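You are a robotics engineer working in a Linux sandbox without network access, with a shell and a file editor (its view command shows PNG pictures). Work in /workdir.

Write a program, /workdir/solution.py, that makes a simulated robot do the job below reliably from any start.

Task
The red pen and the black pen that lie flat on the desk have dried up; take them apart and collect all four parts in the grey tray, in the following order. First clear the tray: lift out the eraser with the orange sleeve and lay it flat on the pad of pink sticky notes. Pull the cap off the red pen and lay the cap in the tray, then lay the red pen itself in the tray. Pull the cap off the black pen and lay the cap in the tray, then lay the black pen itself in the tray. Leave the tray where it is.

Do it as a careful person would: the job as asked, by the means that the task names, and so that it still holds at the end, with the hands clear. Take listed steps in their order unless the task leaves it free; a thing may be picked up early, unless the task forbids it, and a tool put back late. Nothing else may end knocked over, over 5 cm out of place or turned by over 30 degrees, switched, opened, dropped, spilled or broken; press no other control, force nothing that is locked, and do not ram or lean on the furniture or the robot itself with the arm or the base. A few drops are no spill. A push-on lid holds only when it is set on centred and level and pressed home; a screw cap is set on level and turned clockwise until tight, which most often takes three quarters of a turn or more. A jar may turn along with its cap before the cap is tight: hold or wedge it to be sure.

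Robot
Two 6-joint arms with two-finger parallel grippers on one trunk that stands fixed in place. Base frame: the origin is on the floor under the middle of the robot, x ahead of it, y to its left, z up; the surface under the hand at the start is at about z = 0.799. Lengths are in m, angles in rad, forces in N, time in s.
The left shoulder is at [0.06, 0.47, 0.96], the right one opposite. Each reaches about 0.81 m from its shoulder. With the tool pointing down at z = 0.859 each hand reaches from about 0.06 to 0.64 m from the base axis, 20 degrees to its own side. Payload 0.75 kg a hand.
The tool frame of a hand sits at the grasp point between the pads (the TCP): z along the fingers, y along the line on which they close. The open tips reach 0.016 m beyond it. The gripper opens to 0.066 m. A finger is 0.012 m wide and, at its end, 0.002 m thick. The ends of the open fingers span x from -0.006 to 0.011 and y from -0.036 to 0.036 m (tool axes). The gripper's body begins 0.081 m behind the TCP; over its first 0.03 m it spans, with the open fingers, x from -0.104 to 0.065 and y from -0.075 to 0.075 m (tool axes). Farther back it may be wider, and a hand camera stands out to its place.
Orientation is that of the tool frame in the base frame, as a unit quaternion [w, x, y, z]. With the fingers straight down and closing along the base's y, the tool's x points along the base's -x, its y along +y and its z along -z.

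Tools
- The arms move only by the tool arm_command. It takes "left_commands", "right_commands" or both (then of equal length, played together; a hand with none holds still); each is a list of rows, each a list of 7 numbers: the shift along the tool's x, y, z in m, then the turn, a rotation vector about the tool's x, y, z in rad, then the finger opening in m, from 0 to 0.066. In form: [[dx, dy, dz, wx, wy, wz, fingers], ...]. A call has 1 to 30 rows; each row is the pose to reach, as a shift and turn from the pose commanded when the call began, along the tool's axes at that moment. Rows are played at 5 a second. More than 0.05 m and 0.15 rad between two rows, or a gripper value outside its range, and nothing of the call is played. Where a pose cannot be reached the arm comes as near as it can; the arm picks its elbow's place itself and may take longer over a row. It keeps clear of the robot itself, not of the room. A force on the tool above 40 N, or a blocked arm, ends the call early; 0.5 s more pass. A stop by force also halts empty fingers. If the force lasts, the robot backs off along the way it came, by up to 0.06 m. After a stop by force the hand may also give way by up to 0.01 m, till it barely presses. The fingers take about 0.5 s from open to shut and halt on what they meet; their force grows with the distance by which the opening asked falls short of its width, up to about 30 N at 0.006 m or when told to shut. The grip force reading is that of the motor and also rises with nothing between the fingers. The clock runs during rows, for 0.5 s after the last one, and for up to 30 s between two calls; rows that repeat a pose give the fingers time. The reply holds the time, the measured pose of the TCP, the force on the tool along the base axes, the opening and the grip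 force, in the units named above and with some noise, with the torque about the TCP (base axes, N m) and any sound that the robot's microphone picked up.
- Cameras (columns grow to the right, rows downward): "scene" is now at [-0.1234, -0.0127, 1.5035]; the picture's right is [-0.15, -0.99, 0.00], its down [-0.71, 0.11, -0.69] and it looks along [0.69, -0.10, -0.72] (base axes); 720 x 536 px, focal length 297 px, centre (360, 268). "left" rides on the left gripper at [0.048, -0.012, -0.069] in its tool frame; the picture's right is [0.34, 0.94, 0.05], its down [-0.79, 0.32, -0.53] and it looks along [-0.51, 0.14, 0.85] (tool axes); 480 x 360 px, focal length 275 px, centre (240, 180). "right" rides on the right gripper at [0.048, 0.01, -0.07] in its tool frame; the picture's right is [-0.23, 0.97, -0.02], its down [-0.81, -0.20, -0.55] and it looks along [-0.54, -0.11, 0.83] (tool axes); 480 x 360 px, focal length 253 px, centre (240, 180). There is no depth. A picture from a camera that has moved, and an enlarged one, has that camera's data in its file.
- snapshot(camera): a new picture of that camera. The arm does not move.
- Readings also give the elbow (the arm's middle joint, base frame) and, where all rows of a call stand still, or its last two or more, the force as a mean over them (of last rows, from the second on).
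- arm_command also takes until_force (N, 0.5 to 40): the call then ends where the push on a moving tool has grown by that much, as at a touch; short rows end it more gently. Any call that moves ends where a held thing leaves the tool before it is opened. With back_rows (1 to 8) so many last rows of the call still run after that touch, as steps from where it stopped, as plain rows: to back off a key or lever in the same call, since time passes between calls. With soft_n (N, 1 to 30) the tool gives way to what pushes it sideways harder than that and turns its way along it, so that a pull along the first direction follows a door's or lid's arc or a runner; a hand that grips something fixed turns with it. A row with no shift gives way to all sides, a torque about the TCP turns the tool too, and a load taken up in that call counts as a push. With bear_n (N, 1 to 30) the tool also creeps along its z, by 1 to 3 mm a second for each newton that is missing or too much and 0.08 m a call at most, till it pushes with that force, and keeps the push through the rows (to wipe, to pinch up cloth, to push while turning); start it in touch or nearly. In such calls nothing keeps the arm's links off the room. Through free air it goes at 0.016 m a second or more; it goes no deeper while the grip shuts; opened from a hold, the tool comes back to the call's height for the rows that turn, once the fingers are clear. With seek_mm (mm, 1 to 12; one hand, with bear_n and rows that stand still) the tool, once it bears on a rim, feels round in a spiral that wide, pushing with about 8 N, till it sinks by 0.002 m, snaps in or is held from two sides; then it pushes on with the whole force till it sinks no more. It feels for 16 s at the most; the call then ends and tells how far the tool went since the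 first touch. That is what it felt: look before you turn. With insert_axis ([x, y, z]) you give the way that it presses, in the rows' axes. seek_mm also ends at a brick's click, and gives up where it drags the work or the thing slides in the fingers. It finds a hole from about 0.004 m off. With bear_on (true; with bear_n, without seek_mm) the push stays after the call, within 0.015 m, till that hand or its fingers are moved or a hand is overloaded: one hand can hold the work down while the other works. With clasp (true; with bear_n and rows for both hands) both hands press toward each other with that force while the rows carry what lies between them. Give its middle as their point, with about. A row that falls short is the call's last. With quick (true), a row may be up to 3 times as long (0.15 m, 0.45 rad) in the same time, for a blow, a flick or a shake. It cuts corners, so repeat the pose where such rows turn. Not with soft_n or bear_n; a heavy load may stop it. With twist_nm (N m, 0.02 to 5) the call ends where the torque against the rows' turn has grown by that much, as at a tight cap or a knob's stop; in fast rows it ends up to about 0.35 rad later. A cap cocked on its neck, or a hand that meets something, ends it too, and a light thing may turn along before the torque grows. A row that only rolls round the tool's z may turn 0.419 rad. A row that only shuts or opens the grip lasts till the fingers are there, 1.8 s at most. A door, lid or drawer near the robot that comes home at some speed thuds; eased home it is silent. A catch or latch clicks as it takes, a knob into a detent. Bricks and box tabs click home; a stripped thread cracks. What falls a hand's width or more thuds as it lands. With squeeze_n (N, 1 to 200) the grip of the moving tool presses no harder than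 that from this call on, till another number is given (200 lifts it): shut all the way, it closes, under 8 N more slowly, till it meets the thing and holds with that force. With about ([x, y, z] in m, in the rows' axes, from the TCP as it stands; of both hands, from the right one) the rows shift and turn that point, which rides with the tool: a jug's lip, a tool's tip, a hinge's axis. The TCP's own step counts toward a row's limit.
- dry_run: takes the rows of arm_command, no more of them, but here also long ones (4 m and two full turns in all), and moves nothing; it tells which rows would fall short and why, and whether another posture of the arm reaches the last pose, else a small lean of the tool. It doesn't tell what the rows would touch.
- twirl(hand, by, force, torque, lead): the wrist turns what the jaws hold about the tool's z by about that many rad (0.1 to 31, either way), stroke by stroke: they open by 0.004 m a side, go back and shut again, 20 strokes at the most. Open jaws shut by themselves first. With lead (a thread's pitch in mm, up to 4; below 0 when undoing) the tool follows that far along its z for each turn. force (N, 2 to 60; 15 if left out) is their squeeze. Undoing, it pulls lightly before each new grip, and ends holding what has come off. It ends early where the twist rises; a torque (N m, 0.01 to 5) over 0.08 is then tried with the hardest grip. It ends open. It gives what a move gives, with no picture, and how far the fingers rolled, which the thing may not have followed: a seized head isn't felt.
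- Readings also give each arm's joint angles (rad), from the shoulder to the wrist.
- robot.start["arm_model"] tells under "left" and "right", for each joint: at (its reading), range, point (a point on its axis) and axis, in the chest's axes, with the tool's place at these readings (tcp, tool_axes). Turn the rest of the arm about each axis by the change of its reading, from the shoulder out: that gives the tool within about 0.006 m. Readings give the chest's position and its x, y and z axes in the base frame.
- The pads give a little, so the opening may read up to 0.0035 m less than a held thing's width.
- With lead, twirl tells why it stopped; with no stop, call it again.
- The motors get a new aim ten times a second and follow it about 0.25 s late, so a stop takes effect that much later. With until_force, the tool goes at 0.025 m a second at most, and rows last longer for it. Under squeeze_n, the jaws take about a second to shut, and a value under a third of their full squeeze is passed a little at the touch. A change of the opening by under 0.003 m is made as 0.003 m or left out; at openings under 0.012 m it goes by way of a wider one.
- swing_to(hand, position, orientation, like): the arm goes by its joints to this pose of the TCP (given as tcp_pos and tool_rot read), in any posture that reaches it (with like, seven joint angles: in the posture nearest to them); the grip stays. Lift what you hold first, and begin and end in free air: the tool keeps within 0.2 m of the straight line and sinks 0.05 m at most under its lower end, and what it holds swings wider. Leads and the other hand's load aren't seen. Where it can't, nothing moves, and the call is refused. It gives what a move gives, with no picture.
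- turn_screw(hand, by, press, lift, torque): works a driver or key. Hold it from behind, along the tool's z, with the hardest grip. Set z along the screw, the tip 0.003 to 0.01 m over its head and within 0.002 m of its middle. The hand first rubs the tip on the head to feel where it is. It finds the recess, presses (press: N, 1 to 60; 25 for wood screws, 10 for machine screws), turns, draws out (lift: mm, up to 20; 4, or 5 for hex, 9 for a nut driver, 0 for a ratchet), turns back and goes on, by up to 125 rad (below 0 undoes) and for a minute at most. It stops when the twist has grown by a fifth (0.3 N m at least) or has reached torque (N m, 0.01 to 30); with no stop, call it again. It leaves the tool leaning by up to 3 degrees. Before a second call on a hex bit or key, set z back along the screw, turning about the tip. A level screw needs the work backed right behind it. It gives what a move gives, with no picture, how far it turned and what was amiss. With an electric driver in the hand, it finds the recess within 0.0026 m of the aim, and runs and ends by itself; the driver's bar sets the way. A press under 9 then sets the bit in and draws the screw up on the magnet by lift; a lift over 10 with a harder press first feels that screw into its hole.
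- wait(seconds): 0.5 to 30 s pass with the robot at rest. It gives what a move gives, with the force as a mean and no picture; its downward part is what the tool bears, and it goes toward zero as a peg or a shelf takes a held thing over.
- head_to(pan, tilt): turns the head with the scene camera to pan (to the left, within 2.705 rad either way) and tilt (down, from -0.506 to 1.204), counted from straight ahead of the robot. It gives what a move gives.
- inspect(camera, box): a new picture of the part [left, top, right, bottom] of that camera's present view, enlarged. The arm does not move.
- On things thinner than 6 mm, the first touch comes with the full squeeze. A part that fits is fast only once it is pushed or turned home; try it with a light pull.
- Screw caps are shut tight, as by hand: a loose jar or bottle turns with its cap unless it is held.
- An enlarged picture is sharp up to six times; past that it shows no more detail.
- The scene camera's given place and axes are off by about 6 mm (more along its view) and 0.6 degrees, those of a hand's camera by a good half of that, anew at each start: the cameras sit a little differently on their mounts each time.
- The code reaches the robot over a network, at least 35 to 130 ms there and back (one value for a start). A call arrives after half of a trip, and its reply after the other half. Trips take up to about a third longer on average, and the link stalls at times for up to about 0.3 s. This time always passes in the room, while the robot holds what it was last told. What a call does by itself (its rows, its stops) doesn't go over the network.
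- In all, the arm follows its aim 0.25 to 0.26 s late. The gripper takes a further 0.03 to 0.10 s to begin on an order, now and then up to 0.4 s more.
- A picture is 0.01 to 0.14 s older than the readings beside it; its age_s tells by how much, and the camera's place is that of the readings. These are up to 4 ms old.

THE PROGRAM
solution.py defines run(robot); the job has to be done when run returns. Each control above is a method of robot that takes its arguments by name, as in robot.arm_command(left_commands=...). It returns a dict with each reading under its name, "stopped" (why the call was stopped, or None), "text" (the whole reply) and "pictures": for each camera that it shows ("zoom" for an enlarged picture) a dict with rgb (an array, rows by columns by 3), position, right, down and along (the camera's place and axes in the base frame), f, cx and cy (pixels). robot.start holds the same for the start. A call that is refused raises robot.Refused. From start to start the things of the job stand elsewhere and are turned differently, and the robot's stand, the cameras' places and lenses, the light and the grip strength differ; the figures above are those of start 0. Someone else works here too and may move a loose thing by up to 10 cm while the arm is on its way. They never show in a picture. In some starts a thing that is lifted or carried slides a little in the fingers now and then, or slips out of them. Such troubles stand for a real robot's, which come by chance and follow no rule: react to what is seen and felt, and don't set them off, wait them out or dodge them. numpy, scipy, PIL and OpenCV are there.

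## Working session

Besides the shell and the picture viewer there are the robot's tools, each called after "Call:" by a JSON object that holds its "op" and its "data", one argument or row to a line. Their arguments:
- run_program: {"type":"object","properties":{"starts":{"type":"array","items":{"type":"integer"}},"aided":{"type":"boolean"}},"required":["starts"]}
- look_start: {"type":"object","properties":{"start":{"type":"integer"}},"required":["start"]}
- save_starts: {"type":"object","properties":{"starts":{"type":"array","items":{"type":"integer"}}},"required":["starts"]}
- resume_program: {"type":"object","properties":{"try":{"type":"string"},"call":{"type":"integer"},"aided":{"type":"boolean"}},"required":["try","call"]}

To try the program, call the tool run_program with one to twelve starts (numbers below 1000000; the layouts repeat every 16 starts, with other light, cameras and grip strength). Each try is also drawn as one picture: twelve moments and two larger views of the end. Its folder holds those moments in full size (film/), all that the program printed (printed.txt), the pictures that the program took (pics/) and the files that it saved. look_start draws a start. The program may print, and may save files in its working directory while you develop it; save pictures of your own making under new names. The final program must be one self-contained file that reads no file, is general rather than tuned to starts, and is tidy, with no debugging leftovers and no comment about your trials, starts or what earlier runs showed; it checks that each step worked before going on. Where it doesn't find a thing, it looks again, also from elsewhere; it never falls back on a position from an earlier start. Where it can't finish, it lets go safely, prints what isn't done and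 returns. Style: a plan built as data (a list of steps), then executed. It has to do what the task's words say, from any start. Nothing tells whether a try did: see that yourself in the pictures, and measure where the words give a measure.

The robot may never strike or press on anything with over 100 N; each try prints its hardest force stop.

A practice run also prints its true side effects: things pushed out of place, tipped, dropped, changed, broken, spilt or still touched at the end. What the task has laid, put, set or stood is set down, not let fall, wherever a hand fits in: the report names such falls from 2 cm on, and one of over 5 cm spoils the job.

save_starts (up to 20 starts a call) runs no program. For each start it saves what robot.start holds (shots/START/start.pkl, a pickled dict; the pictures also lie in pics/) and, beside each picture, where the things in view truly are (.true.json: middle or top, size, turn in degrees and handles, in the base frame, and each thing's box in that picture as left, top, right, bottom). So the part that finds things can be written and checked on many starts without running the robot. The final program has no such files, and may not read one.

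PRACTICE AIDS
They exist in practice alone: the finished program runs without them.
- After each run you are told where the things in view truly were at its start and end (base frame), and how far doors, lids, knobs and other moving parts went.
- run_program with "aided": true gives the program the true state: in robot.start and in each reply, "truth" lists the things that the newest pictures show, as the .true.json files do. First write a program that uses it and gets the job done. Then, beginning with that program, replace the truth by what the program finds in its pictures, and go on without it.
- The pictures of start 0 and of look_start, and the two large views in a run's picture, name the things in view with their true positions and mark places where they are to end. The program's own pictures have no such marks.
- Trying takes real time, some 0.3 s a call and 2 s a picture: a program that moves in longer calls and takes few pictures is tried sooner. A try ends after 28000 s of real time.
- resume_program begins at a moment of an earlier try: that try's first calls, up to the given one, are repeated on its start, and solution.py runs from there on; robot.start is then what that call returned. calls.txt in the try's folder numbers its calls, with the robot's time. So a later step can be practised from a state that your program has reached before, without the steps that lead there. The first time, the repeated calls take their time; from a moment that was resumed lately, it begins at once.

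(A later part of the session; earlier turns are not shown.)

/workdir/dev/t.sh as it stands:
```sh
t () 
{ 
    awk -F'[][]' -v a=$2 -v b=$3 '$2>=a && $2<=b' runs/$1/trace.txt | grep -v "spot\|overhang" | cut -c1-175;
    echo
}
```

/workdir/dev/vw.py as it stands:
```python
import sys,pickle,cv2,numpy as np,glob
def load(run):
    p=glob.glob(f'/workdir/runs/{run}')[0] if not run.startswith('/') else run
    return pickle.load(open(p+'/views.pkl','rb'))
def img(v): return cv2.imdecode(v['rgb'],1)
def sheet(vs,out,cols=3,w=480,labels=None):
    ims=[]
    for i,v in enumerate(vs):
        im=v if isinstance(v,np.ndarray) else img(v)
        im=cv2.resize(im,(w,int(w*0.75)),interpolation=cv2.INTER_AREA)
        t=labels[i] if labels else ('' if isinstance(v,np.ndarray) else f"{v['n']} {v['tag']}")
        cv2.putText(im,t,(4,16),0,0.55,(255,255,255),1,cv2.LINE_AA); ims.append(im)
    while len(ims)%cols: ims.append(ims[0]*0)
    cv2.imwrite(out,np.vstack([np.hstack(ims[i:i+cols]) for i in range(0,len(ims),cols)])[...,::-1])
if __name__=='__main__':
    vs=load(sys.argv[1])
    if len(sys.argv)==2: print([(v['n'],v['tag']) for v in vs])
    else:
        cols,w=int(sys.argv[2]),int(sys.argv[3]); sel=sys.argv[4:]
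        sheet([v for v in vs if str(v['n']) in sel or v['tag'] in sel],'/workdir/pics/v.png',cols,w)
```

Call:
{"op": "run_program", "data": {
  "starts": [97,48,64,76,73,40,49,99,95,94,21,27]
}}

```text
start 97: the program ran to its end; ended at 333 s after 279 calls; force stops 1, the hardest at 40 N; side effects: none; picture: runs/027_start97/film.png
truly, at the start (base frame, m): eraser middle [0.595, -0.019, 0.813], turned 19.0 degrees; pink sticky notes middle [0.422, 0.062, 0.809], turned -59.0 degrees; red pen middle [0.452, -0.08, 0.809], turned -8.0 degrees; grey stamp tray middle [0.595, -0.019, 0.815], turned 19.0 degrees; grey stamp tray top [0.595, -0.019, 0.808], turned 19.0 degrees; black pen middle [0.381, -0.084, 0.809], turned 12.0 degrees; black pen cap middle [0.392, -0.135, 0.81], turned 12.0 degrees; red pen cap middle [0.446, -0.131, 0.81], turned -8.0 degrees; blank white sheet middle [0.574, 0.34, 0.804], its own corners [[0.49, 0.437, 0.807], [0.51, 0.228, 0.808], [0.657, 0.242, 0.804], [0.638, 0.451, 0.804]], 100% lying open; stamped sheet middle [0.618, -0.332, 0.804], its own corners [[0.518, -0.228, 0.806], [0.518, -0.441, 0.804], [0.722, -0.439, 0.807], [0.717, -0.224, 0.804]], 100% lying open
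truly, at the end (base frame, m): eraser middle [0.419, 0.067, 0.819], turned 77.0 degrees; pink sticky notes middle [0.422, 0.062, 0.809], turned -59.0 degrees; red pen middle [0.595, -0.018, 0.812], turned 1.0 degrees; grey stamp tray middle [0.594, -0.02, 0.815], turned 19.0 degrees; grey stamp tray top [0.594, -0.02, 0.808], turned 19.0 degrees; black pen middle [0.583, -0.021, 0.812], turned 0.0 degrees; violet ink pad lid middle [0.553, -0.527, 0.816], turned to -0.0 degrees (shut 0.0, open 178.0); violet ink pad middle [0.553, -0.528, 0.809], turned -133.0 degrees; yellow slip middle [0.539, 0.568, 0.804], its own corners [[0.489, 0.644, 0.807], [0.485, 0.496, 0.804], [0.59, 0.493, 0.807], [0.594, 0.641, 0.804]], 100% lying open; blank white sheet middle [0.574, 0.34, 0.804], its own corners [[0.49, 0.437, 0.807], [0.51, 0.228, 0.808], [0.657, 0.242, 0.804], [0.638, 0.451, 0.804]], 100% lying open; stamped sheet middle [0.618, -0.332, 0.804], its own corners [[0.518, -0.228, 0.806], [0.518, -0.441, 0.804], [0.722, -0.439, 0.807], [0.717, -0.224, 0.804]], 100% lying open; cream stamp middle [0.662, -0.591, 0.823], turned 72.0 degrees; cream stamp cap middle [0.662, -0.591, 0.809], turned 72.0 degrees
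truly, parts that move: violet ink pad lid turns from 0 (shut) to 178 (open) degrees: -0 at the start, -0 to -0 on the way, -0 at the end; red ink pad lid turns from 0 (shut) to 178 (open) degrees: -0 at the start, -0 to -0 on the way, -0 at the end
Done: the eraser lies on the pad and the four parts lie in the tray.

start 48: the program ran to its end; ended at 351 s after 306 calls; force stops 0; side effects: none; picture: runs/027_start48/film.png
truly, at the start (base frame, m): eraser middle [0.633, -0.082, 0.809], turned -2.0 degrees; pink sticky notes middle [0.501, 0.082, 0.803], turned -146.0 degrees; red pen middle [0.464, -0.138, 0.804], turned -6.0 degrees; grey stamp tray middle [0.633, -0.082, 0.81], turned -2.0 degrees; grey stamp tray top [0.633, -0.082, 0.803], turned -2.0 degrees; black pen middle [0.419, -0.128, 0.804], turned -10.0 degrees; red pen cap middle [0.459, -0.19, 0.805], turned -6.0 degrees; black pen cap middle [0.411, -0.18, 0.805], turned -10.0 degrees; stamped sheet middle [0.603, -0.401, 0.799], its own corners [[0.513, -0.288, 0.801], [0.492, -0.5, 0.799], [0.696, -0.517, 0.802], [0.712, -0.303, 0.799]], 100% lying open; violet ink pad lid middle [0.53, -0.592, 0.811], turned to -0.0 degrees (shut 0.0, open 178.0); blank white sheet middle [0.624, 0.272, 0.799], its own corners [[0.551, 0.377, 0.802], [0.55, 0.167, 0.802], [0.698, 0.166, 0.799], [0.699, 0.376, 0.799]], 100% lying open; violet ink pad middle [0.53, -0.593, 0.804], turned -69.0 degrees; pink stamp middle [0.659, -0.58, 0.818], turned -66.0 degrees
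truly, at the end (base frame, m): eraser middle [0.501, 0.084, 0.814], turned 63.0 degrees; pink sticky notes middle [0.501, 0.082, 0.803], turned -146.0 degrees; red pen middle [0.643, -0.084, 0.806], turned -22.0 degrees; grey stamp tray middle [0.633, -0.082, 0.81], turned -2.0 degrees; grey stamp tray top [0.633, -0.082, 0.803], turned -2.0 degrees; black pen middle [0.62, -0.082, 0.806], turned -21.0 degrees; violet ink pad lid middle [0.53, -0.592, 0.811], turned to -0.0 degrees (shut 0.0, open 178.0); violet ink pad middle [0.53, -0.593, 0.804], turned -69.0 degrees; stamped sheet middle [0.603, -0.401, 0.799], its own corners [[0.513, -0.288, 0.801], [0.492, -0.5, 0.799], [0.696, -0.517, 0.802], [0.712, -0.303, 0.799]], 100% lying open; yellow slip middle [0.613, 0.503, 0.799], its own corners [[0.57, 0.583, 0.802], [0.551, 0.436, 0.799], [0.655, 0.423, 0.802], [0.674, 0.57, 0.799]], 100% lying open; teal stamp middle [0.59, -0.682, 0.818], turned 120.0 degrees; teal stamp cap middle [0.59, -0.682, 0.804], turned 120.0 degrees; pink stamp middle [0.659, -0.58, 0.818], turned -66.0 degrees; pink stamp cap middle [0.659, -0.58, 0.804], turned -66.0 degrees; blank white sheet middle [0.624, 0.272, 0.799], its own corners [[0.551, 0.377, 0.802], [0.55, 0.167, 0.802], [0.698, 0.166, 0.799], [0.699, 0.376, 0.799]], 100% lying open
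truly, parts that move: violet ink pad lid turns from 0 (shut) to 178 (open) degrees: -0 at the start, -0 to -0 on the way, -0 at the end; red ink pad lid turns from 0 (shut) to 178 (open) degrees: -0 at the start, -0 to -0 on the way, -0 at the end
Done: the eraser lies on the pad and the four parts lie in the tray.

start 64: the program ran to its end; ended at 524 s after 447 calls; force stops 0; side effects: none; picture: runs/027_start64/film.png
truly, at the start (base frame, m): eraser middle [0.633, -0.082, 0.809], turned -2.0 degrees; pink sticky notes middle [0.501, 0.082, 0.803], turned -146.0 degrees; red pen middle [0.464, -0.138, 0.804], turned -6.0 degrees; grey stamp tray middle [0.633, -0.082, 0.81], turned -2.0 degrees; grey stamp tray top [0.633, -0.082, 0.803], turned -2.0 degrees; black pen middle [0.419, -0.128, 0.804], turned -10.0 degrees; black pen cap middle [0.411, -0.18, 0.805], turned -10.0 degrees; red pen cap middle [0.459, -0.19, 0.805], turned -6.0 degrees; blank white sheet middle [0.624, 0.272, 0.799], its own corners [[0.551, 0.377, 0.802], [0.55, 0.167, 0.802], [0.698, 0.166, 0.799], [0.699, 0.376, 0.799]], 100% lying open
truly, at the end (base frame, m): eraser middle [0.501, 0.085, 0.814], turned 79.0 degrees; pink sticky notes middle [0.504, 0.082, 0.803], turned -146.0 degrees; red pen middle [0.645, -0.07, 0.807], turned -26.0 degrees; grey stamp tray middle [0.636, -0.071, 0.81], turned -2.0 degrees; grey stamp tray top [0.636, -0.071, 0.803], turned -2.0 degrees; black pen middle [0.63, -0.077, 0.807], turned -26.0 degrees; violet ink pad lid middle [0.53, -0.592, 0.811], turned to -0.0 degrees (shut 0.0, open 178.0); violet ink pad middle [0.53, -0.593, 0.804], turned -69.0 degrees; stamped sheet middle [0.603, -0.401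, 0.799], its own corners [[0.513, -0.288, 0.801], [0.492, -0.5, 0.799], [0.696, -0.517, 0.802], [0.712, -0.303, 0.799]], 100% lying open; yellow slip middle [0.613, 0.503, 0.799], its own corners [[0.57, 0.583, 0.802], [0.551, 0.436, 0.799], [0.655, 0.423, 0.802], [0.674, 0.57, 0.799]], 100% lying open; teal stamp middle [0.59, -0.682, 0.818], turned 120.0 degrees
truly, parts that move: violet ink pad lid turns from 0 (shut) to 178 (open) degrees: -0 at the start, -0 to -0 on the way, -0 at the end; red ink pad lid turns from 0 (shut) to 178 (open) degrees: -0 at the start, -0 to -0 on the way, -0 at the end
Trying to lay the eraser on the pad: the fingers came down on something beside the eraser
Trying to lay the eraser on the pad: the fingers came down on something beside the eraser
Trying to lay the eraser on the pad: the fingers came down on something beside the eraser
Trying to lay the eraser on the pad: the fingers came down on something beside the eraser
Done: the eraser lies on the pad and the four parts lie in the tray.

start 76: the program ran to its end; ended at 427 s after 353 calls; force stops 0; side effects: none; picture: runs/027_start76/film.png
truly, at the start (base frame, m): eraser middle [0.654, 0.086, 0.815], turned -2.0 degrees; pink sticky notes middle [0.428, 0.181, 0.81], turned -74.0 degrees; red pen middle [0.536, 0.006, 0.811], turned 3.0 degrees; grey stamp tray middle [0.654, 0.086, 0.816], turned -2.0 degrees; grey stamp tray top [0.654, 0.086, 0.809], turned -2.0 degrees; black pen middle [0.47, 0.002, 0.811], turned 6.0 degrees; black pen cap middle [0.476, -0.05, 0.812], turned 6.0 degrees; blank white sheet middle [0.606, 0.438, 0.806], its own corners [[0.515, 0.529, 0.808], [0.55, 0.322, 0.809], [0.696, 0.347, 0.806], [0.661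, 0.554, 0.806]], 100% lying open; red pen cap middle [0.539, -0.046, 0.812], turned 3.0 degrees; red ink pad lid middle [0.759, 0.406, 0.817], turned to -0.0 degrees (shut 0.0, open 178.0); red ink pad middle [0.76, 0.405, 0.81], turned -42.0 degrees
truly, at the end (base frame, m): eraser middle [0.43, 0.184, 0.82], turned 54.0 degrees; pink sticky notes middle [0.428, 0.181, 0.81], turned -74.0 degrees; red pen middle [0.669, 0.088, 0.813], turned -159.0 degrees; grey stamp tray middle [0.653, 0.086, 0.816], turned -2.0 degrees; grey stamp tray top [0.653, 0.086, 0.809], turned -2.0 degrees; black pen middle [0.652, 0.09, 0.813], turned -159.0 degrees; blank white sheet middle [0.606, 0.438, 0.806], its own corners [[0.515, 0.529, 0.808], [0.55, 0.322, 0.809], [0.696, 0.347, 0.806], [0.661, 0.554, 0.806]], 100% lying open; yellow slip middle [0.555, 0.664, 0.806], its own corners [[0.499, 0.735, 0.808], [0.506, 0.587, 0.806], [0.61, 0.592, 0.809], [0.604, 0.74, 0.806]], 100% lying open
truly, parts that move: red ink pad lid turns from 0 (shut) to 178 (open) degrees: -0 at the start, -0 to -0 on the way, -0 at the end; violet ink pad lid turns from 0 (shut) to 178 (open) degrees: -0 at the start, -0 to -0 on the way, -0 at the end
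Done: the eraser lies on the pad and the four parts lie in the tray.

start 73: the program ran to its end; ended at 372 s after 304 calls; force stops 0; side effects: none; picture: runs/027_start73/film.png
truly, at the start (base frame, m): eraser middle [0.631, -0.096, 0.808], turned 3.0 degrees; pink sticky notes middle [0.518, -0.006, 0.804], turned 95.0 degrees; red pen middle [0.495, -0.163, 0.804], turned 8.0 degrees; grey stamp tray middle [0.631, -0.096, 0.809], turned 3.0 degrees; grey stamp tray top [0.631, -0.096, 0.802], turned 3.0 degrees; black pen middle [0.44, -0.156, 0.804], turned 22.0 degrees; black pen cap middle [0.46, -0.204, 0.805], turned 22.0 degrees; red pen cap middle [0.503, -0.214, 0.805], turned 8.0 degrees; stamped sheet middle [0.662, -0.406, 0.799], its own corners [[0.558, -0.306, 0.801], [0.566, -0.518, 0.798], [0.77, -0.508, 0.802], [0.757, -0.294, 0.798]], 100% lying open; blank white sheet middle [0.592, 0.264, 0.799], its own corners [[0.505, 0.358, 0.801], [0.532, 0.15, 0.802], [0.679, 0.169, 0.798], [0.652, 0.378, 0.798]], 100% lying open
truly, at the end (base frame, m): eraser middle [0.52, -0.001, 0.815], turned 51.0 degrees; pink sticky notes middle [0.518, -0.006, 0.804], turned 95.0 degrees; red pen middle [0.637, -0.102, 0.806], turned -16.0 degrees; grey stamp tray middle [0.631, -0.097, 0.809], turned 3.0 degrees; grey stamp tray top [0.631, -0.097, 0.802], turned 3.0 degrees; black pen middle [0.618, -0.098, 0.806], turned -16.0 degrees; yellow slip middle [0.549, 0.491, 0.799], its own corners [[0.496, 0.565, 0.801], [0.497, 0.417, 0.798], [0.602, 0.418, 0.802], [0.601, 0.566, 0.798]], 100% lying open; violet ink pad lid middle [0.573, -0.612, 0.81], turned to -0.0 degrees (shut 0.0, open 178.0); violet ink pad middle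 [0.573, -0.613, 0.803], turned -77.0 degrees; blank white sheet middle [0.592, 0.264, 0.799], its own corners [[0.505, 0.358, 0.801], [0.532, 0.15, 0.802], [0.679, 0.169, 0.798], [0.652, 0.378, 0.798]], 100% lying open; stamped sheet middle [0.662, -0.406, 0.799], its own corners [[0.558, -0.306, 0.801], [0.566, -0.518, 0.798], [0.77, -0.508, 0.802], [0.757, -0.294, 0.798]], 100% lying open
truly, parts that move: violet ink pad lid turns from 0 (shut) to 178 (open) degrees: -0 at the start, -0 to -0 on the way, -0 at the end; red ink pad lid turns from 0 (shut) to 178 (open) degrees: -0 at the start, -0 to -0 on the way, -0 at the end
Trying to lay the red barrel in the tray: the red barrel does not show where it was
Done: the eraser lies on the pad and the four parts lie in the tray.

start 40: the program ran to its end; ended at 399 s after 353 calls; force stops 0; side effects: none; picture: runs/027_start40/film.png
truly, at the start (base frame, m): eraser middle [0.639, 0.077, 0.819], turned -8.0 degrees; pink sticky notes middle [0.401, 0.309, 0.814], turned -117.0 degrees; red pen middle [0.477, 0.008, 0.815], turned 5.0 degrees; grey stamp tray middle [0.639, 0.077, 0.82], turned -8.0 degrees; grey stamp tray top [0.639, 0.077, 0.813], turned -8.0 degrees; black pen middle [0.419, 0.04, 0.815], turned -14.0 degrees; black pen cap middle [0.407, -0.011, 0.816], turned -14.0 degrees; red pen cap middle [0.482, -0.044, 0.816], turned 5.0 degrees; stamped sheet middle [0.593, -0.25, 0.81], its own corners [[0.51, -0.132, 0.812], [0.477, -0.342, 0.81], [0.68, -0.371, 0.813], [0.708, -0.158, 0.81]], 100% lying open
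truly, at the end (base frame, m): eraser middle [0.404, 0.313, 0.825], turned 16.0 degrees; pink sticky notes middle [0.401, 0.309, 0.814], turned -117.0 degrees; red pen middle [0.652, 0.08, 0.817], turned 12.0 degrees; grey stamp tray middle [0.64, 0.079, 0.82], turned -8.0 degrees; grey stamp tray top [0.64, 0.079, 0.813], turned -8.0 degrees; black pen middle [0.641, 0.087, 0.817], turned 10.0 degrees; violet ink pad lid middle [0.49, -0.444, 0.821], turned to -0.0 degrees (shut 0.0, open 178.0); violet ink pad middle [0.49, -0.445, 0.814], turned -118.0 degrees; cream stamp middle [0.578, -0.448, 0.828], turned 77.0 degrees; teal stamp middle [0.591, -0.519, 0.828], turned 42.0 degrees; blank white sheet middle [0.653, 0.421, 0.81], its own corners [[0.586, 0.53, 0.812], [0.573, 0.321, 0.813], [0.72, 0.311, 0.81], [0.733, 0.521, 0.81]], 100% lying open; stamped sheet middle [0.593, -0.25, 0.81], its own corners [[0.51, -0.132, 0.812], [0.477, -0.342, 0.81], [0.68, -0.371, 0.813], [0.708, -0.158, 0.81]], 100% lying open
truly, parts that move: violet ink pad lid turns from 0 (shut) to 178 (open) degrees: -0 at the start, -0 to -0 on the way, -0 at the end; red ink pad lid turns from 0 (shut) to 178 (open) degrees: -0 at the start, -0 to -0 on the way, -0 at the end
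Done: the eraser lies on the pad and the four parts lie in the tray.

start 49: the program ran to its end; ended at 316 s after 268 calls; force stops 3, the hardest at 40 N; side effects: none; picture: runs/027_start49/film.png
truly, at the start (base frame, m): eraser middle [0.595, -0.019, 0.813], turned 19.0 degrees; pink sticky notes middle [0.422, 0.062, 0.809], turned -59.0 degrees; red pen middle [0.452, -0.08, 0.809], turned -8.0 degrees; grey stamp tray middle [0.595, -0.019, 0.815], turned 19.0 degrees; grey stamp tray top [0.595, -0.019, 0.808], turned 19.0 degrees; black pen middle [0.381, -0.084, 0.809], turned 12.0 degrees; black pen cap middle [0.392, -0.135, 0.81], turned 12.0 degrees; red pen cap middle [0.446, -0.131, 0.81], turned -8.0 degrees; blank white sheet middle [0.574, 0.34, 0.804], its own corners [[0.49, 0.437, 0.807], [0.51, 0.228, 0.808], [0.657, 0.242, 0.804], [0.638, 0.451, 0.804]], 100% lying open; stamped sheet middle [0.618, -0.333, 0.804], its own corners [[0.518, -0.229, 0.806], [0.518, -0.441, 0.804], [0.722, -0.439, 0.807], [0.717, -0.224, 0.804]], 100% lying open; violet ink pad lid middle [0.553, -0.527, 0.816], turned to -0.0 degrees (shut 0.0, open 178.0); red ink pad lid middle [0.712, 0.286, 0.816], turned to -0.0 degrees (shut 0.0, open 178.0); violet ink pad middle [0.553, -0.528, 0.809], turned -133.0 degrees
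truly, at the end (base frame, m): eraser middle [0.418, 0.062, 0.819], turned 77.0 degrees; pink sticky notes middle [0.422, 0.062, 0.809], turned -59.0 degrees; red pen middle [0.597, -0.016, 0.812], turned 1.0 degrees; grey stamp tray middle [0.595, -0.019, 0.815], turned 19.0 degrees; grey stamp tray top [0.595, -0.019, 0.808], turned 19.0 degrees; black pen middle [0.575, -0.025, 0.812], turned 1.0 degrees; violet ink pad lid middle [0.553, -0.527, 0.816], turned to -0.0 degrees (shut 0.0, open 178.0); violet ink pad middle [0.553, -0.528, 0.809], turned -133.0 degrees; yellow slip middle [0.539, 0.568, 0.804], its own corners [[0.489, 0.644, 0.807], [0.485, 0.496, 0.804], [0.59, 0.493, 0.807], [0.594, 0.641, 0.804]], 100% lying open; blank white sheet middle [0.574, 0.34, 0.804], its own corners [[0.49, 0.437, 0.807], [0.51, 0.228, 0.808], [0.657, 0.242, 0.804], [0.638, 0.451, 0.804]], 100% lying open; stamped sheet middle [0.618, -0.333, 0.804], its own corners [[0.518, -0.229, 0.806], [0.518, -0.441, 0.804], [0.722, -0.439, 0.807], [0.717, -0.224, 0.804]], 100% lying open
truly, parts that move: violet ink pad lid turns from 0 (shut) to 178 (open) degrees: -0 at the start, -0 to -0 on the way, -0 at the end; red ink pad lid turns from 0 (shut) to 178 (open) degrees: -0 at the start, -0 to -0 on the way, -0 at the end
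Done: the eraser lies on the pad and the four parts lie in the tray.

start 99: the program ran to its end; ended at 339 s after 286 calls; force stops 3, the hardest at 52 N; side effects: none; picture: runs/027_start99/film.png
truly, at the start (base frame, m): eraser middle [0.586, 0.0, 0.811], turned -11.0 degrees; pink sticky notes middle [0.489, 0.169, 0.807], turned -178.0 degrees; red pen middle [0.446, -0.062, 0.807], turned 2.0 degrees; grey stamp tray middle [0.586, 0.0, 0.812], turned -11.0 degrees; grey stamp tray top [0.586, 0.0, 0.805], turned -11.0 degrees; black pen middle [0.377, -0.047, 0.807], turned -11.0 degrees; black pen cap middle [0.367, -0.098, 0.808], turned -11.0 degrees; red pen cap middle [0.449, -0.113, 0.808], turned 2.0 degrees; blank white sheet middle [0.567, 0.358, 0.802], its own corners [[0.489, 0.46, 0.804], [0.498, 0.25, 0.805], [0.645, 0.256, 0.802], [0.636, 0.466, 0.802]], 100% lying open; stamped sheet middle [0.578, -0.315, 0.802], its own corners [[0.483, -0.206, 0.804], [0.473, -0.419, 0.802], [0.677, -0.427, 0.805], [0.683, -0.212, 0.802]], 100% lying open
truly, at the end (base frame, m): eraser middle [0.493, 0.172, 0.817], turned 47.0 degrees; pink sticky notes middle [0.489, 0.169, 0.807], turned -178.0 degrees; red pen middle [0.585, 0.005, 0.809], turned 7.0 degrees; grey stamp tray middle [0.584, -0.002, 0.812], turned -11.0 degrees; grey stamp tray top [0.584, -0.002, 0.805], turned -11.0 degrees; black pen middle [0.572, 0.006, 0.809], turned 8.0 degrees; violet ink pad lid middle [0.475, -0.528, 0.813], turned to -0.0 degrees (shut 0.0, open 178.0); violet ink pad middle [0.475, -0.529, 0.806], turned -55.0 degrees; yellow slip middle [0.544, 0.588, 0.802], its own corners [[0.498, 0.666, 0.804], [0.486, 0.519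, 0.802], [0.59, 0.511, 0.805], [0.602, 0.658, 0.802]], 100% lying open; blank white sheet middle [0.567, 0.358, 0.802], its own corners [[0.489, 0.46, 0.804], [0.498, 0.25, 0.805], [0.645, 0.256, 0.802], [0.636, 0.466, 0.802]], 100% lying open; cream stamp middle [0.618, -0.469, 0.82], turned 117.0 degrees; cream stamp cap middle [0.618, -0.469, 0.807], turned 117.0 degrees; stamped sheet middle [0.578, -0.315, 0.802], its own corners [[0.483, -0.206, 0.804], [0.473, -0.419, 0.802], [0.677, -0.427, 0.805], [0.683, -0.212, 0.802]], 100% lying open; teal stamp middle [0.621, -0.609, 0.82], turned 32.0 degrees; teal stamp cap middle [0.621, -0.609, 0.807], turned 32.0 degrees; pink stamp middle [0.688, -0.554, 0.82], turned -16.0 degrees
truly, parts that move: violet ink pad lid turns from 0 (shut) to 178 (open) degrees: -0 at the start, -0 to -0 on the way, -0 at the end; red ink pad lid turns from 0 (shut) to 178 (open) degrees: -0 at the start, -0 to -0 on the way, -0 at the end
Trying to lay the black barrel in the tray: the black barrel does not show where it was
Done: the eraser lies on the pad and the four parts lie in the tray.

start 95: the program ran to its end; ended at 375 s after 340 calls; force stops 0; side effects: none; picture: runs/027_start95/film.png
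truly, at the start (base frame, m): eraser middle [0.661, -0.108, 0.815], turned -10.0 degrees; pink sticky notes middle [0.388, 0.113, 0.81], turned -68.0 degrees; red pen middle [0.525, -0.179, 0.81], turned -4.0 degrees; grey stamp tray middle [0.661, -0.108, 0.816], turned -10.0 degrees; grey stamp tray top [0.661, -0.108, 0.809], turned -10.0 degrees; black pen middle [0.456, -0.212, 0.81], turned 9.0 degrees; black pen cap middle [0.465, -0.264, 0.812], turned 9.0 degrees; red pen cap middle [0.522, -0.231, 0.812], turned -4.0 degrees; blank white sheet middle [0.598, 0.236, 0.805], its own corners [[0.507, 0.328, 0.808], [0.542, 0.121, 0.809], [0.688, 0.145, 0.805], [0.653, 0.352, 0.805]], 100% lying open
truly, at the end (base frame, m): eraser middle [0.392, 0.114, 0.822], turned 29.0 degrees; pink sticky notes middle [0.389, 0.113, 0.81], turned -68.0 degrees; red pen middle [0.671, -0.108, 0.813], turned -27.0 degrees; grey stamp tray middle [0.661, -0.108, 0.816], turned -9.0 degrees; grey stamp tray top [0.661, -0.108, 0.809], turned -9.0 degrees; black pen middle [0.648, -0.105, 0.813], turned -28.0 degrees; yellow slip middle [0.546, 0.462, 0.805], its own corners [[0.49, 0.533, 0.808], [0.497, 0.386, 0.805], [0.602, 0.391, 0.809], [0.595, 0.538, 0.805]], 100% lying open; blank white sheet middle [0.598, 0.236, 0.805], its own corners [[0.507, 0.328, 0.808], [0.542, 0.121, 0.809], [0.688, 0.145, 0.805], [0.653, 0.352, 0.805]], 100% lying open
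truly, parts that move: red ink pad lid turns from 0 (shut) to 178 (open) degrees: -0 at the start, -0 to -0 on the way, -0 at the end; violet ink pad lid turns from 0 (shut) to 178 (open) degrees: -0 at the start, -0 to -0 on the way, -0 at the end
Done: the eraser lies on the pad and the four parts lie in the tray.

start 94: the program ran to its end; ended at 456 s after 376 calls; force stops 0; side effects: none; picture: runs/027_start94/film.png
truly, at the start (base frame, m): eraser middle [0.675, 0.131, 0.807], turned 24.0 degrees; pink sticky notes middle [0.629, 0.298, 0.803], turned -105.0 degrees; red pen middle [0.527, 0.055, 0.803], turned 3.0 degrees; grey stamp tray middle [0.675, 0.131, 0.808], turned 24.0 degrees; grey stamp tray top [0.675, 0.131, 0.801], turned 24.0 degrees; black pen middle [0.477, 0.043, 0.803], turned -4.0 degrees; black pen cap middle [0.474, -0.009, 0.804], turned -4.0 degrees; red pen cap middle [0.53, 0.003, 0.804], turned 3.0 degrees; blank white sheet middle [0.626, 0.483, 0.798], its own corners [[0.538, 0.577, 0.8], [0.568, 0.369, 0.801], [0.714, 0.39, 0.798], [0.685, 0.598, 0.798]], 100% lying open; stamped sheet middle [0.703, -0.186, 0.798], its own corners [[0.598, -0.087, 0.8], [0.608, -0.299, 0.798], [0.813, -0.287, 0.801], [0.797, -0.072, 0.798]], 100% lying open
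truly, at the end (base frame, m): eraser middle [0.638, 0.304, 0.813], turned 21.0 degrees; pink sticky notes middle [0.629, 0.298, 0.803], turned -105.0 degrees; red pen middle [0.686, 0.138, 0.805], turned 43.0 degrees; grey stamp tray middle [0.675, 0.132, 0.808], turned 23.0 degrees; grey stamp tray top [0.675, 0.132, 0.801], turned 23.0 degrees; black pen middle [0.668, 0.129, 0.805], turned 43.0 degrees; blank white sheet middle [0.626, 0.483, 0.798], its own corners [[0.538, 0.577, 0.8], [0.568, 0.369, 0.801], [0.714, 0.39, 0.798], [0.685, 0.598, 0.798]], 100% lying open; violet ink pad lid middle [0.639, -0.405, 0.809], turned to -0.0 degrees (shut 0.0, open 178.0); violet ink pad middle [0.639, -0.406, 0.802], turned -123.0 degrees; yellow slip middle [0.581, 0.71, 0.798], its own corners [[0.527, 0.783, 0.8], [0.53, 0.635, 0.798], [0.635, 0.638, 0.801], [0.632, 0.785, 0.798]], 100% lying open
truly, parts that move: violet ink pad lid turns from 0 (shut) to 178 (open) degrees: -0 at the start, -0 to -0 on the way, -0 at the end; red ink pad lid turns from 0 (shut) to 178 (open) degrees: -0 at the start, -0 to -0 on the way, -0 at the end
Done: the eraser lies on the pad and the four parts lie in the tray.

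start 21: the program ran to its end; ended at 360 s after 308 calls; force stops 0; side effects: none; picture: runs/027_start21/film.png
truly, at the start (base frame, m): eraser middle [0.616, -0.082, 0.808], turned 8.0 degrees; pink sticky notes middle [0.381, 0.205, 0.803], turned -92.0 degrees; red pen middle [0.479, -0.135, 0.804], turned 4.0 degrees; grey stamp tray middle [0.616, -0.082, 0.809], turned 8.0 degrees; grey stamp tray top [0.616, -0.082, 0.802], turned 8.0 degrees; black pen middle [0.409, -0.142, 0.804], turned 8.0 degrees; black pen cap middle [0.417, -0.194, 0.805], turned 8.0 degrees; red pen cap middle [0.483, -0.187, 0.805], turned 4.0 degrees; stamped sheet middle [0.608, -0.394, 0.799], its own corners [[0.516, -0.283, 0.801], [0.5, -0.495, 0.799], [0.704, -0.508, 0.802], [0.715, -0.293, 0.799]], 100% lying open
truly, at the end (base frame, m): eraser middle [0.38, 0.205, 0.814], turned 60.0 degrees; pink sticky notes middle [0.381, 0.205, 0.803], turned -92.0 degrees; red pen middle [0.619, -0.082, 0.806], turned -10.0 degrees; grey stamp tray middle [0.612, -0.081, 0.809], turned 8.0 degrees; grey stamp tray top [0.612, -0.081, 0.802], turned 8.0 degrees; black pen middle [0.603, -0.081, 0.806], turned -10.0 degrees; yellow slip middle [0.596, 0.51, 0.799], its own corners [[0.551, 0.589, 0.801], [0.536, 0.442, 0.799], [0.64, 0.431, 0.802], [0.656, 0.578, 0.799]], 100% lying open; violet ink pad lid middle [0.569, -0.64, 0.81], turned to -0.0 degrees (shut 0.0, open 178.0); stamped sheet middle [0.608, -0.394, 0.799], its own corners [[0.516, -0.283, 0.801], [0.5, -0.495, 0.799], [0.704, -0.508, 0.802], [0.715, -0.293, 0.799]], 100% lying open; violet ink pad middle [0.57, -0.641, 0.803], turned -55.0 degrees; cream stamp middle [0.621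, -0.561, 0.817], turned 119.0 degrees; cream stamp cap middle [0.621, -0.561, 0.804], turned 119.0 degrees; blank white sheet middle [0.613, 0.279, 0.799], its own corners [[0.537, 0.383, 0.801], [0.541, 0.173, 0.802], [0.689, 0.176, 0.799], [0.685, 0.386, 0.799]], 100% lying open
truly, parts that move: violet ink pad lid turns from 0 (shut) to 178 (open) degrees: -0 at the start, -0 to -0 on the way, -0 at the end; red ink pad lid turns from 0 (shut) to 178 (open) degrees: -0 at the start, -0 to -0 on the way, -0 at the end
Done: the eraser lies on the pad and the four parts lie in the tray.

start 27: the program ran to its end; ended at 347 s after 275 calls; force stops 0; side effects: none; picture: runs/027_start27/film.png
truly, at the start (base frame, m): eraser middle [0.568, 0.003, 0.805], turned 17.0 degrees; pink sticky notes middle [0.425, 0.15, 0.8], turned -180.0 degrees; red pen middle [0.443, -0.079, 0.8], turned 5.0 degrees; grey stamp tray middle [0.568, 0.003, 0.806], turned 17.0 degrees; grey stamp tray top [0.568, 0.003, 0.799], turned 17.0 degrees; black pen middle [0.373, -0.063, 0.8], turned -13.0 degrees; black pen cap middle [0.362, -0.114, 0.802], turned -13.0 degrees; red pen cap middle [0.448, -0.13, 0.802], turned 5.0 degrees; stamped sheet middle [0.589, -0.323, 0.795], its own corners [[0.49, -0.218, 0.797], [0.488, -0.43, 0.795], [0.693, -0.43, 0.799], [0.69, -0.215, 0.795]], 100% lying open
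truly, at the end (base frame, m): eraser middle [0.428, 0.152, 0.811], turned 46.0 degrees; pink sticky notes middle [0.425, 0.15, 0.8], turned -180.0 degrees; red pen middle [0.558, 0.005, 0.803], turned 36.0 degrees; grey stamp tray middle [0.564, 0.004, 0.806], turned 17.0 degrees; grey stamp tray top [0.564, 0.004, 0.799], turned 17.0 degrees; black pen middle [0.547, 0.0, 0.803], turned 35.0 degrees; violet ink pad lid middle [0.537, -0.494, 0.807], turned to -0.0 degrees (shut 0.0, open 178.0); violet ink pad middle [0.538, -0.494, 0.8], turned -42.0 degrees; yellow slip middle [0.519, 0.579, 0.795], its own corners [[0.469, 0.655, 0.798], [0.463, 0.507, 0.795], [0.568, 0.503, 0.799], [0.574, 0.651, 0.795]], 100% lying open; blank white sheet middle [0.551, 0.35, 0.795], its own corners [[0.468, 0.448, 0.798], [0.486, 0.239, 0.799], [0.633, 0.251, 0.795], [0.616, 0.461, 0.795]], 100% lying open; stamped sheet middle [0.589, -0.323, 0.795], its own corners [[0.49, -0.218, 0.797], [0.488, -0.43, 0.795], [0.693, -0.43, 0.799], [0.69, -0.215, 0.795]], 100% lying open; teal stamp middle [0.638, -0.54, 0.814], turned 116.0 degrees; cream stamp middle [0.667, -0.483, 0.814], turned 85.0 degrees
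truly, parts that move: violet ink pad lid turns from 0 (shut) to 178 (open) degrees: -0 at the start, -0 to -0 on the way, -0 at the end; red ink pad lid turns from 0 (shut) to 178 (open) degrees: -0 at the start, -0 to -0 on the way, -0 at the end
Done: the eraser lies on the pad and the four parts lie in the tray.
```

```bash
cd /workdir && python3 dev/rep.py 027; cat dev/ends.py; python3 dev/ends.py 027
```

```text
== 027_start21
  tray moved 168 [-4.  1.]
   [308] PRINT Done: the eraser lies on the pad and the four parts lie in the tray.
   grip ['33.1'] pulls ['[12.6, -29.9, -9.4] slid 0.06', '[9.2, 23.2, -8.2] slid 0.316'] downs [0, 0, -1, 0, -1, 0] align min 0.75
== 027_start27
  tray moved 134 [-4.  1.]
   [275] PRINT Done: the eraser lies on the pad and the four parts lie in the tray.
   grip ['33.6'] pulls ['[9.1, 26.0, -7.7] slid 0.299', '[10.4, 24.6, -8.9] slid 0.351'] downs [1, -2, 1, -2, 0] align min 0.67
== 027_start40
  tray moved 176 [1. 2.]
   [353] PRINT Done: the eraser lies on the pad and the four parts lie in the tray.
   grip ['19.9'] pulls ['[15.6, -27.8, -6.6] slid 0.239', '[15.4, 23.1, -7.4] slid -0.481'] downs [1, -1, 0, -1, 0, 0, -1] align min 0.67
== 027_start48
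   [306] PRINT Done: the eraser lies on the pad and the four parts lie in the tray.
   grip ['33.4'] pulls ['[10.8, -26.0, -10.3] slid 0.355', '[12.5, 23.1, -9.1] slid -0.147'] downs [0, 0, 1, -2, 1, 0] align min 0.72
== 027_start49
   [160] NOTE arm_command stopped in row 1 (right hand): the force on the tool passed its limit at 40 N  []
   [162] NOTE arm_command stopped in row 1 (right hand): the force on the tool passed its limit at 40 N  []
   [230] NOTE arm_command stopped in row 1 (right hand): the force on the tool passed its limit at 40 N  []
   [268] PRINT Done: the eraser lies on the pad and the four parts lie in the tray.
   grip ['33.0'] pulls ['[13.7, 24.9, -8.2] slid 0.217', '[9.6, 23.9, -8.0] slid -0.093'] downs [1, 0, 2, 0, 1] align min 0.7
== 027_start64
   [26] PRINT Trying to lay the eraser on the pad: the fingers came down on something beside the eraser
   [44] PRINT Trying to lay the eraser on the pad: the fingers came down on something beside the eraser
   [61] PRINT Trying to lay the eraser on the pad: the fingers came down on something beside the eraser
   [78] PRINT Trying to lay the eraser on the pad: the fingers came down on something beside the eraser
  tray moved 121 [ 2. 10.]
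   [447] PRINT Done: the eraser lies on the pad and the four parts lie in the tray.
   grip ['32.9'] pulls ['[9.5, -30.7, -7.9] slid 0.2', '[10.9, 26.5, -8.1] slid -0.285'] downs [0, 4, 0, -1, 0, -2, 0, 0] align min 0.73
== 027_start73
   [159] PRINT Trying to lay the red barrel in the tray: the red barrel does not show where it was
   [304] PRINT Done: the eraser lies on the pad and the four parts lie in the tray.
   grip ['20.1'] pulls ['[11.9, -24.6, -7.1] slid 3.855', '[-12.8, 8.4, -5.4] slid -0.061'] downs [1, -1, -1, 0, 0, -2] align min 0.59
== 027_start76
   [353] PRINT Done: the eraser lies on the pad and the four parts lie in the tray.
   grip ['21.0'] pulls ['[19.1, -29.6, -7.0] slid -0.069', '[17.6, -28.1, -6.1] slid 0.106'] downs [3, -1, -3, 0, -2, -3, -1] align min 0.63
== 027_start94
   [376] PRINT Done: the eraser lies on the pad and the four parts lie in the tray.
   grip ['23.8'] pulls ['[14.1, 25.3, -6.8] slid -0.487', '[14.2, -25.4, -6.4] slid -1.036'] downs [8, -1, 0, -2, 0, 0, 1, -1] align min 0.52
== 027_start95
   [340] PRINT Done: the eraser lies on the pad and the four parts lie in the tray.
   grip ['21.5'] pulls ['[15.0, 26.3, -7.4] slid 0.587', '[14.6, -25.3, -6.7] slid -0.224'] downs [6, 0, 0, 1, -1, -1, 0] align min 0.73
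== 027_start97
   [239] NOTE arm_command stopped in row 1 (right hand): the force on the tool passed its limit at 40 N  []
   [279] PRINT Done: the eraser lies on the pad and the four parts lie in the tray.
   grip ['33.5'] pulls ['[12.0, 26.0, -7.4] slid 0.148', '[10.8, 24.3, -7.9] slid -0.078'] downs [0, -1, -1, 0, 0] align min 0.69
== 027_start99
   [126] NOTE arm_command stopped in row 3 (right hand): the force on the tool passed its limit at 52 N  []
  tray moved 129 [-2. -3.]
   [162] NOTE arm_command stopped in row 1 (left hand): the force on the tool passed its limit at 40 N  []
   [164] NOTE arm_command stopped in row 1 (left hand): the force on the tool passed its limit at 40 N  []
   [244] PRINT Trying to lay the black barrel in the tray: the black barrel does not show where it was
   [286] PRINT Done: the eraser lies on the pad and the four parts lie in the tray.
   grip ['33.3'] pulls ['[10.4, 27.4, -8.5] slid 0.116', '[11.1, 29.1, -9.9] slid 0.255'] downs [4, 3, 2, 0, 0] align min 0.68
import sys,glob,re,cv2,numpy as np
sys.path.insert(0,'/workdir/dev')
from vw import *
ims=[];labels=[]
for d in sorted(sum([glob.glob('/workdir/runs/'+a+'*') for a in sys.argv[1:]],[])):
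    vs=[v for v in load(d) if v['tag']=='zoom']
    L=open(d+'/trace.txt').read().splitlines()
    z=float([l for l in L if '] desk ' in l][0].split()[2])/1000
    row=[]
    for name,half in (('tray',0.095),('pad',0.06)):
        l=[l for l in L if f'spot {name} (' in l and float(l.split()[-1].strip(')'))>0.4][-1]
        xy=np.array([float(x) for x in re.findall(r'-?[\d.]+',l.split('array')[1])][:2])/1000
        for v in vs[::-1]:
            s=(np.r_[xy,z+0.01]-v['position'])@v['axes']; p=v['centre']+v['f']*s[:2]/s[2]
            im=img(v); r=half*v['f']/s[2]
            if v['f']>1500 and r*0.7<p[0]<im.shape[1]-r*0.7 and r*.4<p[1]<im.shape[0]-r*.4: break
        w=int(260*half/0.095); k=w/(2*r)
        row.append(cv2.warpAffine(im,np.array([[k,0,w/2-k*p[0]],[0,k,90-k*p[1]]]),(w,180),flags=cv2.INTER_AREA))
    im=np.hstack(row).astype(np.float32); im=np.clip(im*min(2.5,200/np.percentile(im,98)),0,255).astype(np.uint8)
    cv2.putText(im,d.split('/')[-1],(4,14),0,0.45,(255,255,255),1,cv2.LINE_AA); ims.append(im)
cols=3
while len(ims)%cols: ims.append(ims[0]*0)
cv2.imwrite('/workdir/pics/ends.png',np.vstack([np.hstack(ims[i:i+cols]) for i in range(0,len(ims),cols)])[...,::-1])
```

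View /workdir/pics/ends.png

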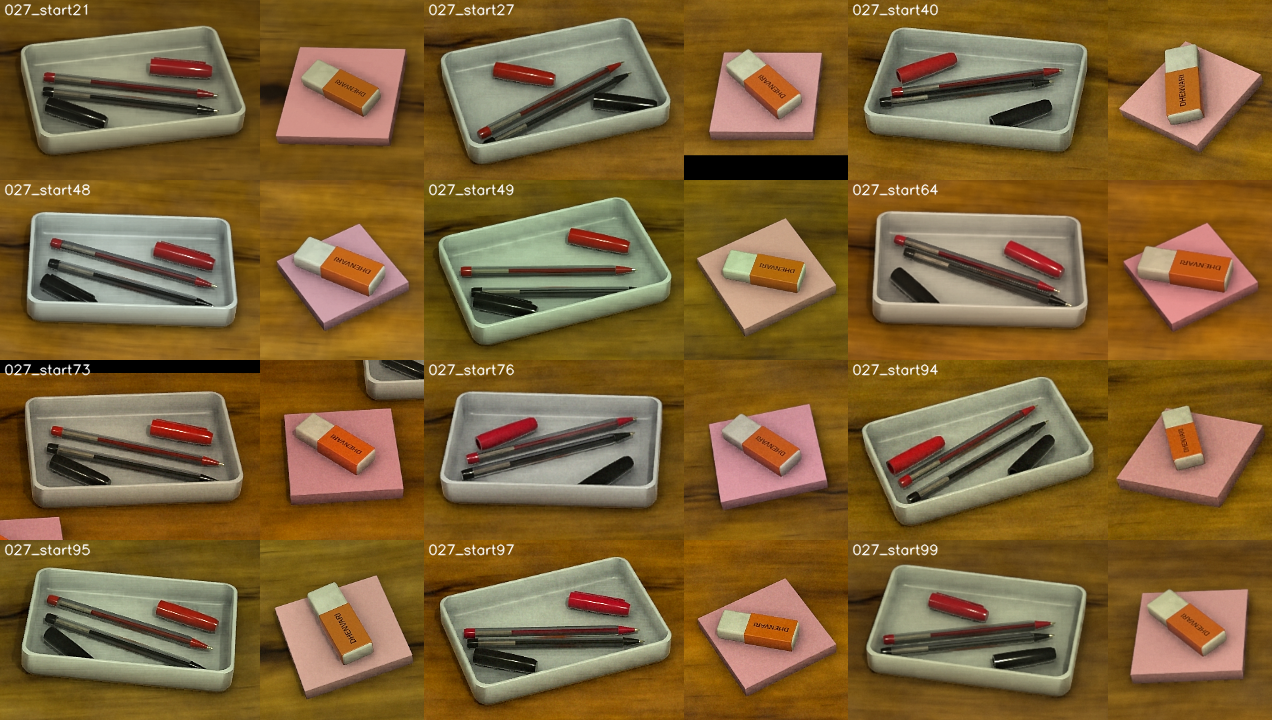

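```bash
cd /workdir && source dev/t.sh; grep "\] desk" runs/027_start64/trace.txt; t 027_start64 18 27; t 027_start64 40 44;  t 027_start64 84 118 | grep -v "still\|align" | cut -c1-150
```

```text
[13] desk 792.613 [(array([-0.3,  0.5, -3.1]), array([ 9.9,  3.7, -3.3])), (array([ 0.5, -0. ,  6. ]), array([ 7.1, -1.5,  3.3]))]
[18]   move right [578.9 -89.5 860.6] [ 5.5  0.  42. ] err [-10.5  -3.8 -23.3] [ 0.2 -1.4 -1.1] [-13.2, -15.4, 3.1] [-9.7  8.5] 0.042
[19]   move right [578.9 -89.5 860.6] [ 5.5  0.  42. ] err [ 1.2  2.1 -4.4] [-0.3  0.1 -0.2] [-1.2, -0.9, -8.4] [ 9.6 12.1] 0.042
[20] align 0.89 [-0.1  0.3 -0.2] [-5.6 -3.5 -0.9] 2
[20] still there? eraser 1.0 1.0 [0. 0.]
[21]   move right [628.7 -84.7 845.3] [ 5.5  0.  42. ] err [-1.1 -0.8  4.7] [-0.1  0.1  0.3] [-21.6, -19.1, 1.9] [-10.    7.1] 0.042
[22]   move right [638.6 -83.7 813.6] [ 5.5  0.  42. ] err [ 0.  -0.4 -1.6] [ 0.2  0.2 -0.2] [-22.1, -17.5, 4.1] [-10.6   4.5] 0.042
[23] still there? eraser 0.468 0.948 [0.  0.5]
[24]   move right [638.7 -84.7 808. ] [ 5.7  0.2 41.8] err [-0.2 -0.3 -1.7] [ 0.1 -0.3 -0.1] [-20.8, -18.8, 5.1] [-11.8   3.3] 0.042
[25]   move right [638.5 -84.9 802.3] [ 5.8 -0.1 41.7] err [1.3 0.6 4. ] [-0.1  0.1  0.4] [-13.1, -10.0, 5.9] [-12.8  -2.9] 0.042
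[26]   move right [639.8 -84.3 802.3] [ 5.7  0.  42.1] err [1.  0.1 3.7] [0.  0.1 0.3] [-20.9, -16.6, 8.2] [-16.7  -1.9] 0.042
[26] PRINT Trying to lay the eraser on the pad: the fingers came down on something beside the eraser
[27]   move right [640.7 -84.2 860.6] [ 5.8  0.1 42.3] err [ -0.4   0.1 -12.1] [ 0.1 -0.3 -0.7] [-0.8, -0.8, -7.8] [10.  11.4] 0.042

[40]   move right [640.1 -82.1 808.7] [ 5.4  0.3 42. ] err [1.7 0.4 2.4] [0.  0.1 0.3] [-7.0, -6.2, 4.0] [-9.6 -3.4] 0.042
[41]   move right [641.8 -81.6 807.1] [ 5.4  0.4 42.2] err [-0.4 -1.   0.2] [ 0.1 -0.3 -0. ] [3.6, 4.6, 4.6] [-10.  -10.4] 0.042
[42]   move right [641.4 -82.6 803.3] [ 5.5  0.1 42.2] err [0.5 0.1 2. ] [-0.1  0.1  0.1] [4.0, 4.8, 6.0] [-12.4 -12.8] 0.042
[43]   move right [641.9 -82.5 801.3] [ 5.5  0.2 42.3] err [0.8 0.2 4.1] [ 0.1 -0.1  0.4] [-5.3, -4.2, 6.9] [-14.1  -8.7] 0.042
[44]   move right [642.7 -82.3 801.5] [ 5.6  0.2 42.7] err [1.2 0.5 3.3] [-0.   0.2  0.5] [5.7, 6.2, 10.1] [-19.1 -20. ] 0.042
[44] PRINT Trying to lay the eraser on the pad: the fingers came down on something beside the eraser

[85] STEP ('lay', 'eraser', 'pad') 4 t 111.7 []
[85] ROUTE eraser right 2.9 Hold(name='eraser', along=-0.009, skew=0.13962634015954636, lean=0.7330382858376184, width=0.02357271371555693) [ 5.3  0. 
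[86]   move right [576.1 -88.5 860.6] [ 5.3  0.  42. ] err [ -8.8  -4.6 -21.8] [ 0.3 -1.8 -0.7] [-13.3, -15.6, 3.3] [-10.1   7.8] 0.042
[87]   move right [576.1 -88.5 860.6] [ 5.3  0.  42. ] err [-0.7  3.3 -4.8] [-0.1 -0.   0.1] [-1.3, -2.6, -7.0] [ 7.4 10.8] 0.042
[89]   move right [625.8 -83.8 844.6] [ 5.3  0.  42. ] err [-1.  -0.2  2.5] [-0.2  0.4  0.1] [-20.3, -18.2, 2.2] [-10.1   6.3] 0.042
[90]   move right [635.8 -82.9 813.6] [ 5.3  0.  42. ] err [ 1.6 -1.6  0.5] [ 0.  -0.1 -0.2] [-18.0, -14.0, 4.2] [-10.7   2. ] 0.042
[92]   move right [635.8 -82.9 810.1] [ 5.3  0.  42. ] err [1.7 1.1 0.8] [ 0.  -0.1 -0.1] [-21.8, -20.8, 3.4] [-9.6  5.8] 0.042
[93]   move right [637.5 -81.8 806.9] [ 5.4 -0.1 41.9] err [ 0.5 -0.   2.7] [-0.1  0.3  0.3] [5.0, 3.1, 4.3] [ -9.5 -10. ] 0.042
[94]   move right [638.  -81.8 805.7] [ 5.2  0.2 42.2] err [-0.3 -0.  -0.4] [-0.  -0.1 -0.1] [-1.2, -2.8, 5.3] [-11.4  -8. ] 0.042
[95]   move right [637.7 -81.8 801.3] [ 5.2  0.1 42.1] err [1.1 1.2 3.4] [0.1 0.2 0.5] [-2.0, -2.1, 7.0] [-14.2 -10.5] 0.042
[96]   move right [638.8 -80.6 800.6] [ 5.3  0.3 42.6] err [0.9 0.6 3.8] [0.2 0.1 0.6] [9.3, 8.4, 8.2] [-15.9 -19. ] 0.042
[97]   move right [639.7 -80.  797.8] [ 5.4  0.4 43.2] err [ 0.1  0.2 -1.2] [0.1 0.1 0. ] [2.4, 2.3, 2.9] [-7.4 -6.9] 0.042
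[98]   move right [639.8 -79.8 797.8] [ 5.5  0.5 43.2] err [-0.9 -0.1 -0.7] [-0.2 -0.  -0.6] [-11.4, -10.9, -1.8] [-0.1  8.4] 0.042
[99]   move right [638.9 -79.9 798.4] [ 5.3  0.4 42.6] err [1.  2.  3.5] [-0.   0.5  0.1] [-6.8, -6.0, -5.6] [ 6.2 11.1] 0.042
[100]   move right [639.9 -77.9 799.1] [ 5.3  0.9 42.7] err [-1.1 -1.5 -2.4] [ 0.1 -0.3 -0. ] [8.5, 8.2, 2.1] [-5.9 -9.3] 0.042
[101] grasped Hold(name='eraser', along=-0.009, skew=0.13962634015954636, lean=0.7330382858376184, width=0.02357271371555693) 0.022 32.9 7.754 [4.2 2.
[103]   move right [640.  -80.2 834.6] [ 5.5  0.7 43.1] err [-0.2 -0.2 -2. ] [-0.2 -0.1 -0.3] [1.4, -0.5, -9.6] [13.1 13.5] 0.022
[104]   move right [473.5  50.6 834.6] [41.  0. 42.] err [ 1.8 -1.9  2.1] [-0.1 -1.2  0. ] [15.8, 22.2, -5.6] [ 9.5 -9.6] 0.022
[106]   move right [496.2  70.3 842.5] [41.  0. 42.] err [0.7 1.4 5.1] [0.3 0.5 0.8] [-16.3, -22.6, 1.6] [-9.6  8.5] 0.022
[107]   move right [503.7  76.9 829.5] [41.  0. 42.] err [ 0.1 -1.  -0.3] [-0.1 -0.  -0.3] [-16.8, -24.3, 2.0] [-9.2  7.8] 0.022
[108]   move right [503.8  75.9 825.2] [40.9 -0.  41.7] err [-0.3 -0.2 -0.8] [ 0.  -0.1 -0.3] [-8.8, -11.2, 3.3] [-9.4 -0.2] 0.022
[109]   move right [503.5  75.7 820.4] [40.9 -0.1 41.5] err [-0.8 -0.9 -2.1] [ 0.  -0.1 -0.4] [-6.8, -8.4, 3.4] [-9.1 -1.6] 0.022
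[110]   move right [502.7  74.8 814.3] [41.  -0.2 41. ] err [0.2 0.4 1.1] [ 0.2 -0.1  0.4] [3.2, 3.9, 5.4] [-11.  -11.5] 0.022
[111]   move right [502.9  75.2 811.4] [41.1 -0.3 41.4] err [ 0.2 -0.3 -2.1] [-0.1 -0.1 -0.2] [-0.6, 0.4, 4.2] [-9.5 -7.4] 0.022
[112]   move right [503.1  74.8 805.3] [41.1 -0.3 41.3] err [-0.  -0.1  0.6] [-0.1  0.1  0. ] [2.2, 4.6, 5.7] [-11.6 -12. ] 0.022
[113]   move right [503.1  74.8 804.5] [41.  -0.2 41.3] err [-0.1 -0.4  0.4] [-0.2 -0.1  0.1] [0.1, -0.3, 5.3] [-11.2  -8.9] 0.022
[113] set down eraser 0.387 [511.3  81.8 802. ] 32.99
[116]   move right [502.4  74.4 834.6] [40.7 -0.1 41.3] err [ 0.3 -1.2 -8. ] [-0.1 -0.2 -0.8] [1.0, 0.4, -8.8] [11.6 12. ] 0.029
[117]   move right [502.4  74.4 834.6] [40.7 -0.1 41.3] err [ 0.1 -0.3 -0. ] [ 0.   0.  -0.1] [19.7, 28.0, -5.3] [10.4 -6.2] 0.029
[118]   move right [502.5  74.  860.6] [40.7 -0.  41.2] err [-0.9  1.6 -1.1] [ 0.2 -0.2  0.1] [0.5, 0.0, -8.7] [11.4 12.4] 0.029
```

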